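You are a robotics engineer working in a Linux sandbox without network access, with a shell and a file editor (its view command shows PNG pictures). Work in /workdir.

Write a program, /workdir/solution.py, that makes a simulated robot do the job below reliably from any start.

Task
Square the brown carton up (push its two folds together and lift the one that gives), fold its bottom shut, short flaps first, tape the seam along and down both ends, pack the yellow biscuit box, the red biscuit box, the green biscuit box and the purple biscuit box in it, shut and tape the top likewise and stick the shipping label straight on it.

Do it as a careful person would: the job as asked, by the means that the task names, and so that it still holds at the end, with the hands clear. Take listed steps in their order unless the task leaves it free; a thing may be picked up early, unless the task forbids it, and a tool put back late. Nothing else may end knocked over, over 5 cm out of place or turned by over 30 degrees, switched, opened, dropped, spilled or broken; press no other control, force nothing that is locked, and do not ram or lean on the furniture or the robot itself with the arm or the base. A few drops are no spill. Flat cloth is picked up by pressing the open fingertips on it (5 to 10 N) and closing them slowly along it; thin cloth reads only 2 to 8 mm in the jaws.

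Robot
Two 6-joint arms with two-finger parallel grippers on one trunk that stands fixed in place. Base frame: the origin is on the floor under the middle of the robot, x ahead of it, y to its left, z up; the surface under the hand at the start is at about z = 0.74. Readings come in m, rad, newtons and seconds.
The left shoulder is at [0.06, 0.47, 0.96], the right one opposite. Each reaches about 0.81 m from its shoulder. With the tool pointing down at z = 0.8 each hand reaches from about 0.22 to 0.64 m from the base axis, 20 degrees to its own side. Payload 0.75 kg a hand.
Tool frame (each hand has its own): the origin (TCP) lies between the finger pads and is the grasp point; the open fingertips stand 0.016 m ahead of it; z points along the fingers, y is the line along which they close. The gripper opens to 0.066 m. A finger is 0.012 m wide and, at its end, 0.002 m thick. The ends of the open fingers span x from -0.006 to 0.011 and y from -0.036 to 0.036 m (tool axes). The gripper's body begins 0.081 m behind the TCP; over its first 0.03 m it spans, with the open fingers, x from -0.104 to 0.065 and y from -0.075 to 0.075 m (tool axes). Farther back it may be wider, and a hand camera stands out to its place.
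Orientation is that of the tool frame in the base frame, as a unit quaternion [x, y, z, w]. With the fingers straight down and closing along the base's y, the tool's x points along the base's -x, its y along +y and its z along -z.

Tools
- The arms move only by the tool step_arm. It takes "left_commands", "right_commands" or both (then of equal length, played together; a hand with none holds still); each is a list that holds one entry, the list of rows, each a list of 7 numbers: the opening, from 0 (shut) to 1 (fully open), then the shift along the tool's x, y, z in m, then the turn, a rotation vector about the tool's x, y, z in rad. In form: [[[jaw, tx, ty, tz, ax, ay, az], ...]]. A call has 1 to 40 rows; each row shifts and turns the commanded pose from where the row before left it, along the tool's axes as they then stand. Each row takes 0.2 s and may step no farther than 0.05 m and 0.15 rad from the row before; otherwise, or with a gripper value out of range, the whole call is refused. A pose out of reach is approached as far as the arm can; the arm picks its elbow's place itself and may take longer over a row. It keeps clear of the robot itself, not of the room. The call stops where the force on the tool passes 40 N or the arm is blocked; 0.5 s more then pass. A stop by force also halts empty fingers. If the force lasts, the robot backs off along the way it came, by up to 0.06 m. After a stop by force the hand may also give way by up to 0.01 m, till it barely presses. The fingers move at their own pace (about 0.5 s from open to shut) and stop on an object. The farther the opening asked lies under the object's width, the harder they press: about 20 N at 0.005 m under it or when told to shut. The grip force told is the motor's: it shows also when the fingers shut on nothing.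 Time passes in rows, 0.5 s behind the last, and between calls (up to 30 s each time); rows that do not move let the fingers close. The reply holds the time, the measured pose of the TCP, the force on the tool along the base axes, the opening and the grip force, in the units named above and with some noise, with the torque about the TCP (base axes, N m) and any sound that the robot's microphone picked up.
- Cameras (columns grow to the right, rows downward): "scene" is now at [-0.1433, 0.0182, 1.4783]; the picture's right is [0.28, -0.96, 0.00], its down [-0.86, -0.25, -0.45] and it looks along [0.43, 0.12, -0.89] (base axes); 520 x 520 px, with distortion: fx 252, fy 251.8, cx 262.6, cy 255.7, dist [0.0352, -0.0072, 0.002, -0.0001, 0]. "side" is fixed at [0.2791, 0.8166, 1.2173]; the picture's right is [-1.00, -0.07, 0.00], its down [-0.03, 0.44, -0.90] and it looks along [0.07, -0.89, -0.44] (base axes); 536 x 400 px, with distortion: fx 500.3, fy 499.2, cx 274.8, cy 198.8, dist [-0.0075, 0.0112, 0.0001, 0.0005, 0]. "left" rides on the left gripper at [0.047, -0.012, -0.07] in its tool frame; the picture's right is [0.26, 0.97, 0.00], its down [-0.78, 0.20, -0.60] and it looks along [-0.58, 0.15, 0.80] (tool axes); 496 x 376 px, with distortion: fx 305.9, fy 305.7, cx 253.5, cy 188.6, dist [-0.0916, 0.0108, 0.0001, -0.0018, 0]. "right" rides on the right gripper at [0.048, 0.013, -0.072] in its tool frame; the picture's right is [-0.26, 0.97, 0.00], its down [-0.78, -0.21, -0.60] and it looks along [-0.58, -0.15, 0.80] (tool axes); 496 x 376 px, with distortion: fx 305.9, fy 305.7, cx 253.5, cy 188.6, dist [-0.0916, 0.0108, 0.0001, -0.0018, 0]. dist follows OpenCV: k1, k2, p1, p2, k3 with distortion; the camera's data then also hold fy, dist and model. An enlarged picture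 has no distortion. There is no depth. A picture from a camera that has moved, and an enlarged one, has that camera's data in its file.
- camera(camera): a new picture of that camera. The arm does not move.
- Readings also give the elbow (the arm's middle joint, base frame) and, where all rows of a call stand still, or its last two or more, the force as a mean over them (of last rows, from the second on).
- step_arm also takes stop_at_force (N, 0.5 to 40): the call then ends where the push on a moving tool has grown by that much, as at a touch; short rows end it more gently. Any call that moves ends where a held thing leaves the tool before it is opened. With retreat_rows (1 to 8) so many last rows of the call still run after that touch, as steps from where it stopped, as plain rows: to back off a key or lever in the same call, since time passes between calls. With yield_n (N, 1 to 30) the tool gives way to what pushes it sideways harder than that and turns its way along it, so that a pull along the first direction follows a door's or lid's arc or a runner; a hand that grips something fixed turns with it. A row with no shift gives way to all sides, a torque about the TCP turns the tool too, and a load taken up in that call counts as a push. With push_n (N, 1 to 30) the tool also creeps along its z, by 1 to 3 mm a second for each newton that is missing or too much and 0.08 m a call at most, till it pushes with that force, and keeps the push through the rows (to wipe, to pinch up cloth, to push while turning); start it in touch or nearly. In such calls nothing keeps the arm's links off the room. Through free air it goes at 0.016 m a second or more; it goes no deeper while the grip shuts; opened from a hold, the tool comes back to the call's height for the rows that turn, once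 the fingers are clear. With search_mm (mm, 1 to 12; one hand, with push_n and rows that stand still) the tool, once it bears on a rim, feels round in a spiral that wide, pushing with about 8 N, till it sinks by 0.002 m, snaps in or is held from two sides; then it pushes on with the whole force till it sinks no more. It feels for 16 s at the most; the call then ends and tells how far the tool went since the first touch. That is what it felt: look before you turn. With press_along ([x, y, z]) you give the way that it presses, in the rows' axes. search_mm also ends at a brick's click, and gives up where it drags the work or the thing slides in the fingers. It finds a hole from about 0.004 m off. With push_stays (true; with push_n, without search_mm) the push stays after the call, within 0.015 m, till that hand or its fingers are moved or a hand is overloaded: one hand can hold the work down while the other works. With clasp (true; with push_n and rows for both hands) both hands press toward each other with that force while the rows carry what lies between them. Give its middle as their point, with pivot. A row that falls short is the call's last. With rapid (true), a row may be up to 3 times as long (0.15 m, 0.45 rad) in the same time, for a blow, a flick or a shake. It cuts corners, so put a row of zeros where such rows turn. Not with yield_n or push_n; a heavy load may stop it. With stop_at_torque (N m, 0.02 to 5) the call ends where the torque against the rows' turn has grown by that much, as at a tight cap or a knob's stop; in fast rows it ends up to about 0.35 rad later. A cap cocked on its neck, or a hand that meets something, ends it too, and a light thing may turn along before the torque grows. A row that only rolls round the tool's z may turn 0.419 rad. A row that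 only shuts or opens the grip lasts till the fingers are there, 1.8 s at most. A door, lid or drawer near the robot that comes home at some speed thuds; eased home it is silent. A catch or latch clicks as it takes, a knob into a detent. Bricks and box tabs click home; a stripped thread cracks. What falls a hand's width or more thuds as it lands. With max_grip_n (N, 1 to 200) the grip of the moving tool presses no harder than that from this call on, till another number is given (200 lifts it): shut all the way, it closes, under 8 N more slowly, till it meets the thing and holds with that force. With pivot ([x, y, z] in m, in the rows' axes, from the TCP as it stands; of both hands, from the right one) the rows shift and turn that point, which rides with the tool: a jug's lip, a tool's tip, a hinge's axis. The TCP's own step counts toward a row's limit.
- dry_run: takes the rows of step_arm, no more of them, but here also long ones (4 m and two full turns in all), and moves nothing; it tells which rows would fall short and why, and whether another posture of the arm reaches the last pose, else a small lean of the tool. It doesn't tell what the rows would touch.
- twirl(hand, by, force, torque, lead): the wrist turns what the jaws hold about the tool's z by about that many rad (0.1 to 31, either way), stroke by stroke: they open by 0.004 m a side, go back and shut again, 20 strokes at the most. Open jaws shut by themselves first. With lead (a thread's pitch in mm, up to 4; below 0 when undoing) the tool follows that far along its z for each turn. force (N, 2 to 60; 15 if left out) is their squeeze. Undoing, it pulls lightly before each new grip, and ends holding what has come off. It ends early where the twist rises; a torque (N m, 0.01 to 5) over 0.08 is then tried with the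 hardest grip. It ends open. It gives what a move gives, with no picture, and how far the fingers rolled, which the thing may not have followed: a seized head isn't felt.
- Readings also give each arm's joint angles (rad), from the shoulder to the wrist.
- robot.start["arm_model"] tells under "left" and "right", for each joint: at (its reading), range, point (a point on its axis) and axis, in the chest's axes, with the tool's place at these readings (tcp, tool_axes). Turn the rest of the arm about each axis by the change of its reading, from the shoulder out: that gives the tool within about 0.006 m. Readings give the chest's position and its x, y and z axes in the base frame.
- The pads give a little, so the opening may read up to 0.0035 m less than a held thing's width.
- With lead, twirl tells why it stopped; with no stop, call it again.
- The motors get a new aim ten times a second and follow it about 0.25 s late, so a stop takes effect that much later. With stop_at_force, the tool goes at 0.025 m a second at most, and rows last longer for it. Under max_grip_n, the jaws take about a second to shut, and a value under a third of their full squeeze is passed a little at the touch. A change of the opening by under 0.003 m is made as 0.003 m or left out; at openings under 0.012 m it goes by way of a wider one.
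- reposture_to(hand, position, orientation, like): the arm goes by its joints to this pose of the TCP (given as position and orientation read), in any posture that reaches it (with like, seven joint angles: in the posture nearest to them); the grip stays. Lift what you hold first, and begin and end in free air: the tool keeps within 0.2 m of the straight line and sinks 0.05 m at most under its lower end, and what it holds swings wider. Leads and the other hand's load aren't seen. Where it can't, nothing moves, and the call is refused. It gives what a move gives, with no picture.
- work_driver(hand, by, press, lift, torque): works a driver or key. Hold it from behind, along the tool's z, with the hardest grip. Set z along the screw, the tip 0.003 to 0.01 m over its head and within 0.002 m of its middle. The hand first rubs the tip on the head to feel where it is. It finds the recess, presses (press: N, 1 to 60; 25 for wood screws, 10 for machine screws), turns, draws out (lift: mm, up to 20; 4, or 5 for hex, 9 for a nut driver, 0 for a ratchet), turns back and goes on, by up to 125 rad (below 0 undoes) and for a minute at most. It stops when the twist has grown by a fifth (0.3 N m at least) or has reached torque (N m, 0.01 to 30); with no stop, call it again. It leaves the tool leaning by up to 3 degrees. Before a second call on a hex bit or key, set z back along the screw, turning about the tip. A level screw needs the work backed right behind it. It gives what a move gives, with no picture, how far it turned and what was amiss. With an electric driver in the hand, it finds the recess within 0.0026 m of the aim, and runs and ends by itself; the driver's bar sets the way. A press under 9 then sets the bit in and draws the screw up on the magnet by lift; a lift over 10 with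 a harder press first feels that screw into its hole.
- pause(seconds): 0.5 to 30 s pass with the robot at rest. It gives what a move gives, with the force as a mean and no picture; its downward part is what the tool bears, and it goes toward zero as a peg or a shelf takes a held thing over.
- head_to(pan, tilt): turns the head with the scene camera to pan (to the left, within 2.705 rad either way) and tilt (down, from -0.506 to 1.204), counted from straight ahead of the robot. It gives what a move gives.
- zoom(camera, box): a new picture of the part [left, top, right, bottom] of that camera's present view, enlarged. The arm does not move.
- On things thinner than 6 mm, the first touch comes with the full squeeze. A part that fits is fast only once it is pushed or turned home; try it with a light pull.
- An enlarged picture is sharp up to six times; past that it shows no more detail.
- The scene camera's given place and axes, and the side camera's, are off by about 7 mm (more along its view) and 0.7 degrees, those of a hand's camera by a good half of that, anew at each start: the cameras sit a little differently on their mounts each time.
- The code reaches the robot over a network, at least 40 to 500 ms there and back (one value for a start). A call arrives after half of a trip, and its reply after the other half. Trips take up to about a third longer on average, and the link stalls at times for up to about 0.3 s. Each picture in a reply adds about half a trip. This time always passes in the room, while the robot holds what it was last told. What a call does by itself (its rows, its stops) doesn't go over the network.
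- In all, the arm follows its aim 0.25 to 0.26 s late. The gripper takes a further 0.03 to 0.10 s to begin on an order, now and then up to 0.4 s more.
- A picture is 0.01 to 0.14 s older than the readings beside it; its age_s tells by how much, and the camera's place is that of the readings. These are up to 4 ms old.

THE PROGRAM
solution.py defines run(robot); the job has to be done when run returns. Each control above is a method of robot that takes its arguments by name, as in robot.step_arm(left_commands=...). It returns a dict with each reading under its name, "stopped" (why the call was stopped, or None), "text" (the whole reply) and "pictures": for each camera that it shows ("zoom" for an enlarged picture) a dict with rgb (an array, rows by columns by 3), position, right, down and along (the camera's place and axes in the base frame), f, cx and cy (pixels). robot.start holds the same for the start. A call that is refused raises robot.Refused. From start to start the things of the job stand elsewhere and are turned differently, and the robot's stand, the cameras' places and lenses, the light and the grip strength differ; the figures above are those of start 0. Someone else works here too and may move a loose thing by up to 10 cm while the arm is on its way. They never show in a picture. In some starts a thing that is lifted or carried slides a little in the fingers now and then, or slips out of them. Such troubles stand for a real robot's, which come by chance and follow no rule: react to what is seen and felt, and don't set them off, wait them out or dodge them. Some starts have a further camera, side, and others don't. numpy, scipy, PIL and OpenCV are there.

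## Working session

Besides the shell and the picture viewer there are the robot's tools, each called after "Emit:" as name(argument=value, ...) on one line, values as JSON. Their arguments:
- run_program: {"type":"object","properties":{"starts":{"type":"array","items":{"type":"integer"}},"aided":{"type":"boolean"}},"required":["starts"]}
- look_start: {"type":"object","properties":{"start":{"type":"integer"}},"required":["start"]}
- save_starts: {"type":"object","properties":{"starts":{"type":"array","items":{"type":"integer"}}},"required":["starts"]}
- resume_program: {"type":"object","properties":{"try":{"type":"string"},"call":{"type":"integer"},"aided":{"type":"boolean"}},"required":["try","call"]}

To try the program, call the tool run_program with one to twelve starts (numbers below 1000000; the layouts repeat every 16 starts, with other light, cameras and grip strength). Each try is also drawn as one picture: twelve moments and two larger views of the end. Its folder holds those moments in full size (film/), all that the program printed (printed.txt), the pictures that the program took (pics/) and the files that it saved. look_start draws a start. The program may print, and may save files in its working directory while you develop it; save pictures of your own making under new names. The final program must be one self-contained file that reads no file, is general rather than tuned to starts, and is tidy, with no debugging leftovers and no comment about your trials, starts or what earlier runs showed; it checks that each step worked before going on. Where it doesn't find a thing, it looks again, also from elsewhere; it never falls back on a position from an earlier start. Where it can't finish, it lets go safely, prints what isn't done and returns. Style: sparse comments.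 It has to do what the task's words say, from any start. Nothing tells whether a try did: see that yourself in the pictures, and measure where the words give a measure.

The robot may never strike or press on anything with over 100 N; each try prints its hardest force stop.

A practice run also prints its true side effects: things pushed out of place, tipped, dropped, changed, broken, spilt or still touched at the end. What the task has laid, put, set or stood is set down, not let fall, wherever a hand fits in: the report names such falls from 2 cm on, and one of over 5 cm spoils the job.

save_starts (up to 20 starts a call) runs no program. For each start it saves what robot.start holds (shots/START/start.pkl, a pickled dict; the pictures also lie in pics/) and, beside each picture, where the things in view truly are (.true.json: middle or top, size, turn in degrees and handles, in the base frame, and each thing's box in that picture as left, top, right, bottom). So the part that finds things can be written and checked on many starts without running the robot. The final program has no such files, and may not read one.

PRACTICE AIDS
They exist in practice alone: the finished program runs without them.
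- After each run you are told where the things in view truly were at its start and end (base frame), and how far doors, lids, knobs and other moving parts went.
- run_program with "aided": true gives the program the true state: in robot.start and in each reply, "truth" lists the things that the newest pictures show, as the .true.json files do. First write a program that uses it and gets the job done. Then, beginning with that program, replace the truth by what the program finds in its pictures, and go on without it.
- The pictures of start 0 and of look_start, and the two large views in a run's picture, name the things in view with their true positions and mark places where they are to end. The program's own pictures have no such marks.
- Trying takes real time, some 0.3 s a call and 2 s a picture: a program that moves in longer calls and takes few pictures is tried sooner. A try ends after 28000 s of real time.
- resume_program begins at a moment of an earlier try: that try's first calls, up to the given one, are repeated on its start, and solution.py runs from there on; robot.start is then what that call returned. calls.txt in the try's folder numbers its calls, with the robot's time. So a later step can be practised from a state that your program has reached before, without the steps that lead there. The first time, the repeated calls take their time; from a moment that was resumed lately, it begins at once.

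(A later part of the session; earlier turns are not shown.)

View /workdir/tmp/m.png

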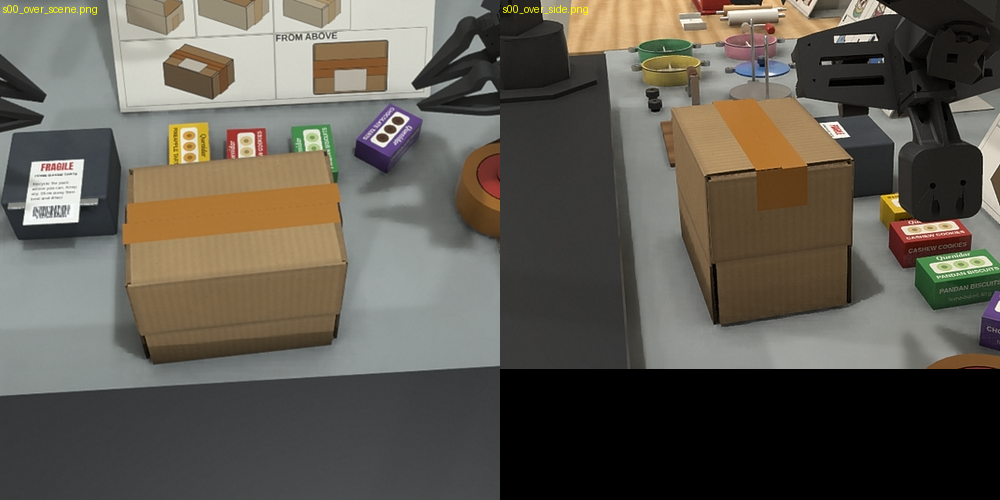

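```bash
cd /workdir && wc -l src/*.py
```

```text
  333 src/core.py
  149 src/dev.py
    7 src/exp.py
  324 src/job.py
   45 src/room.py
  858 total
```

```bash
cd /workdir && cat src/core.py src/room.py
```

```text
import cv2
import numpy as np
from scipy.optimize import least_squares
from scipy.spatial.transform import Rotation as Rot

TABLE = 0.74
TIP = 0.016
HANDS = ("left", "right")
X, Y, Z = np.eye(3)


class Failed(Exception):
    pass


def unit(v):
    v = np.asarray(v, float)
    return v / np.linalg.norm(v)


def turn(axis, deg):
    return Rot.from_rotvec(unit(axis) * np.radians(deg)).as_matrix()


def wrap(deg, period=360.0):
    return (deg + period / 2) % period - period / 2


def frame(R=None, p=(0, 0, 0)):
    T = np.eye(4)
    if R is not None:
        T[:3, :3] = R
    T[:3, 3] = p
    return T


def inv(T):
    return frame(T[:3, :3].T, -T[:3, :3].T @ T[:3, 3])


def at(T, p):
    return np.asarray(p, float) @ T[:3, :3].T + T[:3, 3]


def shifted(T, d):
    return frame(T[:3, :3], T[:3, 3] + d)


def rotvec(R):
    return Rot.from_matrix(R).as_rotvec()


def aim(z, y):
    """Tool axes with the fingers along z, closing along y."""
    z = unit(z)
    y = unit(np.asarray(y, float) - z * (z @ y))
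    return np.column_stack([np.cross(y, z), y, z])


def tip_at(p, R, side=0.0):
    """Tool pose that puts the fingertips at p."""
    return frame(R, np.asarray(p, float) - R @ [0, side, TIP])


def blend(A, B, s):
    R = A[:3, :3] @ Rot.from_rotvec(s * rotvec(A[:3, :3].T @ B[:3, :3])).as_matrix()
    return frame(R, A[:3, 3] + s * (B[:3, 3] - A[:3, 3]))


SHOULDER = {"left": np.array([0.06, 0.47, 0.96]), "right": np.array([0.06, -0.47, 0.96])}
UPPER, FORE, WRIST, CROOK = np.hypot(0.3, 0.06), 0.3, 0.1997, np.arctan2(0.06, 0.3)
STIFFNESS = np.array([85, 250, 220, 65, 130, 10])
LIMITS = np.array([[-3.054, 3.054], [-1.815, 1.221], [0.035, 3.106], [-3.054, 3.054], [-1.832, 2.199], [-3.054, 3.054]])


def postures(hand, T):
    """The sets of six joint angles that give a tool pose, limits aside."""
    s = 1.0 if hand == "right" else -1.0
    w = T[:3, 3] - WRIST * T[:3, 2] - SHOULDER[hand]
    head, r, d = np.arctan2(w[1], w[0]), np.hypot(w[0], w[1]), np.linalg.norm(w)
    if not abs(UPPER - FORE) < d < UPPER + FORE:
        return []
    lean = np.arctan2(r, w[2]) - np.arccos((UPPER ** 2 + d * d - FORE ** 2) / (2 * UPPER * d))
    dip = np.arctan2(UPPER * np.cos(lean) - w[2], r - UPPER * np.sin(lean))
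    M = (turn(Z, np.degrees(head)) @ turn(Y, np.degrees(dip) + 90)).T @ T[:3, :3]
    bend = np.arccos(np.clip(M[2, 2], -1, 1))
    a, b = np.arctan2(M[1, 2], M[0, 2]), np.arctan2(M[2, 1], -M[2, 0])
    options = []
    for roll, pitch, spin in ((a, bend, b), (a + np.pi, -bend, b + np.pi)):
        q = np.array([s * head, lean - CROOK, dip + np.pi / 2 - lean + CROOK, s * roll, pitch, s * spin])
        q[[3, 5]] = wrap(q[[3, 5]], 2 * np.pi)
        options.append(q)
    return options


def joints_for(hand, T, near):
    """The posture for T that follows on from near, or None."""
    options = [near + wrap(q - near, 2 * np.pi) for q in postures(hand, T)]
    return min(options, key=lambda q: np.abs(q - near)[3:].sum(), default=None)


def pose_for(hand, q):
    s = 1.0 if hand == "right" else -1.0
    head, lean, elbow, roll, pitch, spin = np.degrees(q) * [s, 1, 1, s, 1, s]
    upper = turn(Z, head) @ turn(Y, lean)
    fore = upper @ turn(Y, elbow)
    R = fore @ turn(Z, roll) @ turn(Y, pitch) @ turn(Z, spin)
    return frame(R, SHOULDER[hand] + upper @ [0.06, 0, 0.3] + FORE * fore[:, 2] + WRIST * R[:, 2])


def yielding(hand, q, force):
    """How far the joints' aim has to lead for the fingertips to push with this force."""
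    tips = [at(pose_for(hand, q + d), [0, 0, TIP]) for d in np.vstack([np.zeros(6), 1e-4 * np.eye(6)])]
    return (np.array(tips[1:]) - tips[0]) @ force / (1e-4 * STIFFNESS)


def slack(q):
    return -1.0 if q is None else min((q - LIMITS[:, 0]).min(), (LIMITS[:, 1] - q).min())


def between(A, B, step=0.02, swing=0.1):
    n = max(np.linalg.norm(B[:3, 3] - A[:3, 3]) / step, np.linalg.norm(rotvec(A[:3, :3].T @ B[:3, :3])) / swing)
    n = max(1, int(np.ceil(n - 1e-6)))
    return [blend(A, B, (k + 1) / n) for k in range(n)]


def margin(hand, path, q):
    """How far a path stays from the joint limits and a straight wrist, and its last posture."""
    worst = 1.0
    for A, B in zip(path[:1] + path, path):
        for T in between(A, B):
            last, q = q, joints_for(hand, T, q)
            if q is None:
                return -1.0, last
            worst = min(worst, slack(q), abs(q[4]) - 0.12, 0.6 - np.abs(q - last).max())
    return worst, q


def best_posture(hand, path):
    """The posture to begin a path in, and the margin that it keeps."""
    rated = [(margin(hand, path, q)[0], q) for q in postures(hand, path[0])]
    return max(rated, key=lambda r: min(r[0], 0.25) - 0.02 * abs(r[1][3]), default=(-1.0, None))


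class View:
    """A picture with its camera."""

    def __init__(self, pic, fix=None):
        self.rgb = pic["rgb"]
        self.K = np.array([[pic["f"], 0, pic["cx"]], [0, pic.get("fy", pic["f"]), pic["cy"]], [0, 0, 1.0]])
        self.dist = np.array(pic.get("dist", np.zeros(5)), float)
        R = Rot.from_matrix(np.column_stack([pic["right"], pic["down"], pic["along"]])).as_matrix()
        self.told = frame(R, pic["position"])
        self.T = self.told if fix is None else self.told @ fix

    def project(self, P):
        c = at(inv(self.T), P)
        x, y = c[..., 0] / c[..., 2], c[..., 1] / c[..., 2]
        k1, k2, p1, p2 = self.dist[:4]
        r2 = x * x + y * y
        k = 1 + k1 * r2 + k2 * r2 * r2
        u = x * k + 2 * p1 * x * y + p2 * (r2 + 2 * x * x)
        v = y * k + p1 * (r2 + 2 * y * y) + 2 * p2 * x * y
        return np.stack([self.K[0, 0] * u + self.K[0, 2], self.K[1, 1] * v + self.K[1, 2]], -1)

    def rays(self, uv):
        n = cv2.undistortPoints(np.asarray(uv, float).reshape(-1, 1, 2), self.K, self.dist).reshape(-1, 2)
        return np.column_stack([n, np.ones(len(n))]) @ self.T[:3, :3].T

    def on_plane(self, uv, z):
        d = self.rays(uv)
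        return self.T[:3, 3] + d * ((z - self.T[2, 3]) / d[:, 2])[:, None]


class Arm:
    """One arm's aim, and the lead that its command needs to overcome joint friction."""

    def __init__(self, hand, pose, q):
        self.hand, self.jaw = hand, 1.0
        self.band = np.array([[-6, -18, -4, -6, -5, -6], [6, 6, 12, 6, 4, 6]]) * 1e-3
        self.rebase(pose, q)

    def rebase(self, pose, q):
        self.goal = self.cmd = pose
        self.q, self.lead, self.push = q, np.zeros(6), np.zeros(3)

    def command(self, T, q=None, push=None):
        q = joints_for(self.hand, T, self.q) if q is None else q
        self.lead = np.clip(self.lead + 6 * (q - self.q), *self.band)
        self.push = self.push if push is None else push
        lead = self.lead + (yielding(self.hand, q, self.push) if self.push.any() else 0)
        last, self.goal, self.q, self.cmd = self.cmd, T, q, pose_for(self.hand, q + lead)
        D = inv(last) @ self.cmd
        over = max(np.linalg.norm(D[:3, 3]) / 0.0495, np.linalg.norm(rotvec(D[:3, :3])) / 0.1485)
        if over > 1:
            self.cmd = blend(last, self.cmd, 1 / over)
            D = inv(last) @ self.cmd
        return [float(v) for v in (self.jaw, *D[:3, 3], *rotvec(D[:3, :3]))]

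    def learn(self, measured, retry):
        miss = wrap(self.q - joints_for(self.hand, measured, self.q), 2 * np.pi)
        for j, e in enumerate(np.clip(miss, -0.02, 0.02)):
            for side in (0, 1):
                if abs(self.lead[j] - self.band[side, j]) < 5e-4:
                    self.band[side, j] += e * (0.9 if retry else 0.4)
                    self.band[1 - side, j] += 0.25 * e
                    break
            if self.band[1, j] - self.band[0, j] < 0.004:
                self.band[:, j] = self.band[:, j].mean() + np.array([-0.002, 0.002])
            if retry and abs(e) > (0.0012 if j < 3 else 0.003):
                self.lead[j] = self.band[int(e > 0), j]


class Rig:
    """The two arms, commanded by poses in the base frame."""

    def __init__(self, robot):
        self.robot = robot
        self.reply = robot.start
        self.bias = {h: np.zeros(3) for h in HANDS}
        self.arms = {h: Arm(h, self.read(h), self.joints(h)) for h in HANDS}

    def read(self, hand):
        return frame(Rot.from_quat(self.reply[hand + "_orientation"]).as_matrix(), self.reply[hand + "_position"])

    def pose(self, hand):
        return shifted(self.read(hand), self.bias[hand])

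    def tip(self, hand):
        return at(self.pose(hand), [0, 0, TIP])

    def goal(self, hand):
        return shifted(self.arms[hand].goal, self.bias[hand])

    def lag(self, hand):
        return at(self.goal(hand), [0, 0, TIP]) - self.tip(hand)

    def heard(self, sound):
        return any(line.startswith("heard") and sound in line for line in self.reply["text"].split("\n"))

    def pause(self, seconds):
        self.reply = self.robot.pause(seconds=seconds)

    def joints(self, hand):
        return np.delete(np.array(self.reply[hand + "_joint angles"]), 2)

    def force(self, hand):
        return np.array(self.reply[hand + "_ft_force"])

    def opening(self, hand):
        return self.reply[hand + "_opening"]

    def move(self, left=None, right=None, speed=0.2, spin=0.65, jaw=None, push=None, rest=0, **options):
        """Play both hands through their poses together; jaw and push map a hand to its new opening and force."""
        paths = {h: list(np.reshape(p, (-1, 4, 4))) for h, p in zip(HANDS, (left, right)) if p is not None}
        for h, width in (jaw or {}).items():
            self.arms[h].jaw = width
        for h in [*(jaw or {}), *(push or {})]:
            paths.setdefault(h, [self.goal(h)])
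        steps = {h: [self.goal(h)] for h in paths}
        for i in range(max(map(len, paths.values()))):
            ends = {h: (steps[h][-1], p[min(i, len(p) - 1)]) for h, p in paths.items()}
            n = max(max(np.linalg.norm(B[:3, 3] - A[:3, 3]) / min(0.2 * speed, 0.042),
                        np.linalg.norm(rotvec(A[:3, :3].T @ B[:3, :3])) / min(0.2 * spin, 0.135))
                    for A, B in ends.values())
            n = max(1, int(np.ceil(n - 1e-6)))
            for h, (A, B) in ends.items():
                steps[h] += [blend(A, B, (k + 1) / n) for k in range(n)]
        pushes = {h: (self.arms[h].push, np.array((push or {}).get(h, self.arms[h].push), float)) for h in steps}
        rise = max(int(np.linalg.norm(b - a) / 4) + 1 for a, b in pushes.values())
        steps = {h: s[1:] + s[-1:] * (rise + 1 - len(s)) for h, s in steps.items()}
        pushes = {h: list(np.linspace(a, b, len(steps[h]) + 1)[1:]) + [b] * rest for h, (a, b) in pushes.items()}
        steps = {h: [shifted(T, -self.bias[h]) for T in s + s[-1:] * rest] for h, s in steps.items()}
        for h, s in steps.items():
            q = self.arms[h].q
            for T in s:
                q = joints_for(h, T, q)
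                if slack(q) < 0:
                    raise Failed(f"the {h} hand cannot reach {np.round(T[:3, 3], 2)}")
        for first in range(0, len(next(iter(steps.values()))), 40):
            rows = {h + "_commands": [[self.arms[h].command(T, push=f) for T, f in list(zip(s, pushes[h]))[first:first + 40]]]
                    for h, s in steps.items()}
            self.reply = self.robot.step_arm(**rows, **options)
            for h in steps:
                D = inv(self.goal(h)) @ self.pose(h)
                if np.linalg.norm(D[:3, 3]) > 0.075 or np.linalg.norm(rotvec(D[:3, :3])) > 0.3:
                    self.reply["stopped"] = self.reply["stopped"] or f"the {h} hand fell short"
            if self.reply["stopped"]:
                for h in HANDS:
                    self.arms[h].rebase(self.read(h), self.joints(h))
                return self.reply["stopped"]
        return None

    def go(self, hand, path=None, **options):
        for name in ("jaw", "push"):
            if name in options:
                options[name] = {hand: options[name]}
        return self.move(**{hand: path}, **options)

    def enter(self, hand, path):
        """Through free air to the first pose of a path, in a posture that can follow all of it."""
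        path = list(np.reshape(path, (-1, 4, 4)))
        room, q = best_posture(hand, path)
        if room < 0:
            raise Failed(f"the {hand} hand cannot follow its way from {np.round(path[0][:3, 3], 2)}")
        if margin(hand, [self.goal(hand)] + path, self.arms[hand].q)[0] > min(room - 0.02, 0.08):
            return self.go(hand, path[0], speed=0.21)
        arm, q0 = self.arms[hand], self.arms[hand].q
        sweep = [pose_for(hand, q0 + s * (q - q0)) for s in np.linspace(0, 1, 50)]
        n = 1 + int(49 * max(max(np.linalg.norm(B[:3, 3] - A[:3, 3]) / 0.04, np.linalg.norm(rotvec(A[:3, :3].T @ B[:3, :3])) / 0.13)
                             for A, B in zip(sweep, sweep[1:])))
        rows = [arm.command(pose_for(hand, v), v) for v in np.linspace(q0, q, n + 1)[1:]]
        for first in range(0, n, 40):
            self.reply = self.robot.step_arm(**{hand + "_commands": [rows[first:first + 40]]})
        if self.reply["stopped"] or np.abs(self.joints(hand) - q).max() > 0.3:
            arm.rebase(self.read(hand), self.joints(hand))
            raise Failed(f"the {hand} arm did not get into its posture")

    def settle(self, *hands, within=0.0012, tries=3):
        """In free air, trim the command until the hands stand where they were aimed."""
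        for n in range(tries + 1):
            off = [h for h in hands if np.linalg.norm(self.lag(h)) > within]
            if not off or n == tries:
                break
            for h in off:
                self.arms[h].learn(self.read(h), retry=True)
            self.move(**{h: self.goal(h) for h in off}, rest=1)

    def place(self, left=None, right=None, within=0.0012, **options):
        stopped = self.move(left, right, rest=1, **options)
        if not stopped:
            self.settle(*[h for h, p in zip(HANDS, (left, right)) if p is not None], within=within)
        return stopped


def grid(lo, hi, step=0.012):
    axes = [np.linspace(a, b, 2 + int((b - a) / step)) for a, b in zip(lo, hi)]
    P = np.stack(np.meshgrid(*axes), -1).reshape(-1, 3)
    return P[(np.isclose(P, lo) | np.isclose(P, hi)).sum(1) >= 1]


def finger_corners(s):
    """Cross-section of the +y finger, shut, at s behind its tip."""
    t = min(s, 0.065)
    return [(x, y, TIP - s) for x in (-0.003 - 0.34 * t, 0.01 + 0.29 * t) for y in (0.087 * t, 0.0015 + 0.36 * t)]


FINGER = np.array([p for s in np.arange(0, 0.091, 0.009) for p in finger_corners(s)])
BODY = np.vstack([grid(*b) for b in (((-0.018, -0.075, -0.101), (0.018, 0.075, -0.076)),
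                                     ((0.035, -0.027, -0.097), (0.063, 0.027, -0.072)),
                                     ((-0.112, -0.025, -0.134), (-0.03, 0.025, -0.091)),
                                     ((-0.035, -0.03, -0.23), (0.035, 0.03, -0.101)))])


def hand_points(T, jaw, fingers=True):
    side = FINGER + [0, 0.033 * jaw, 0]
    return at(T, np.vstack([BODY, side, side * [1, -1, 1]]) if fingers else BODY)


class Block:
    """A box-shaped obstacle: its middle as a frame, and its size."""

    def __init__(self, T, size):
        self.T, self.half = T, np.array(size) / 2

    def gap(self, P):
        d = np.abs(at(inv(self.T), P)) - self.half
        return float((np.linalg.norm(np.maximum(d, 0), axis=1) + np.minimum(d.max(1), 0)).min())

    def points(self):
        return at(self.T, grid(-self.half, self.half))


DECK = Block(frame(None, [-0.13, 0, 0.787]), [0.6, 1.3, 0.092])


def gap(P, blocks):
    return min((b.gap(P) for b in blocks), default=1.0)
```

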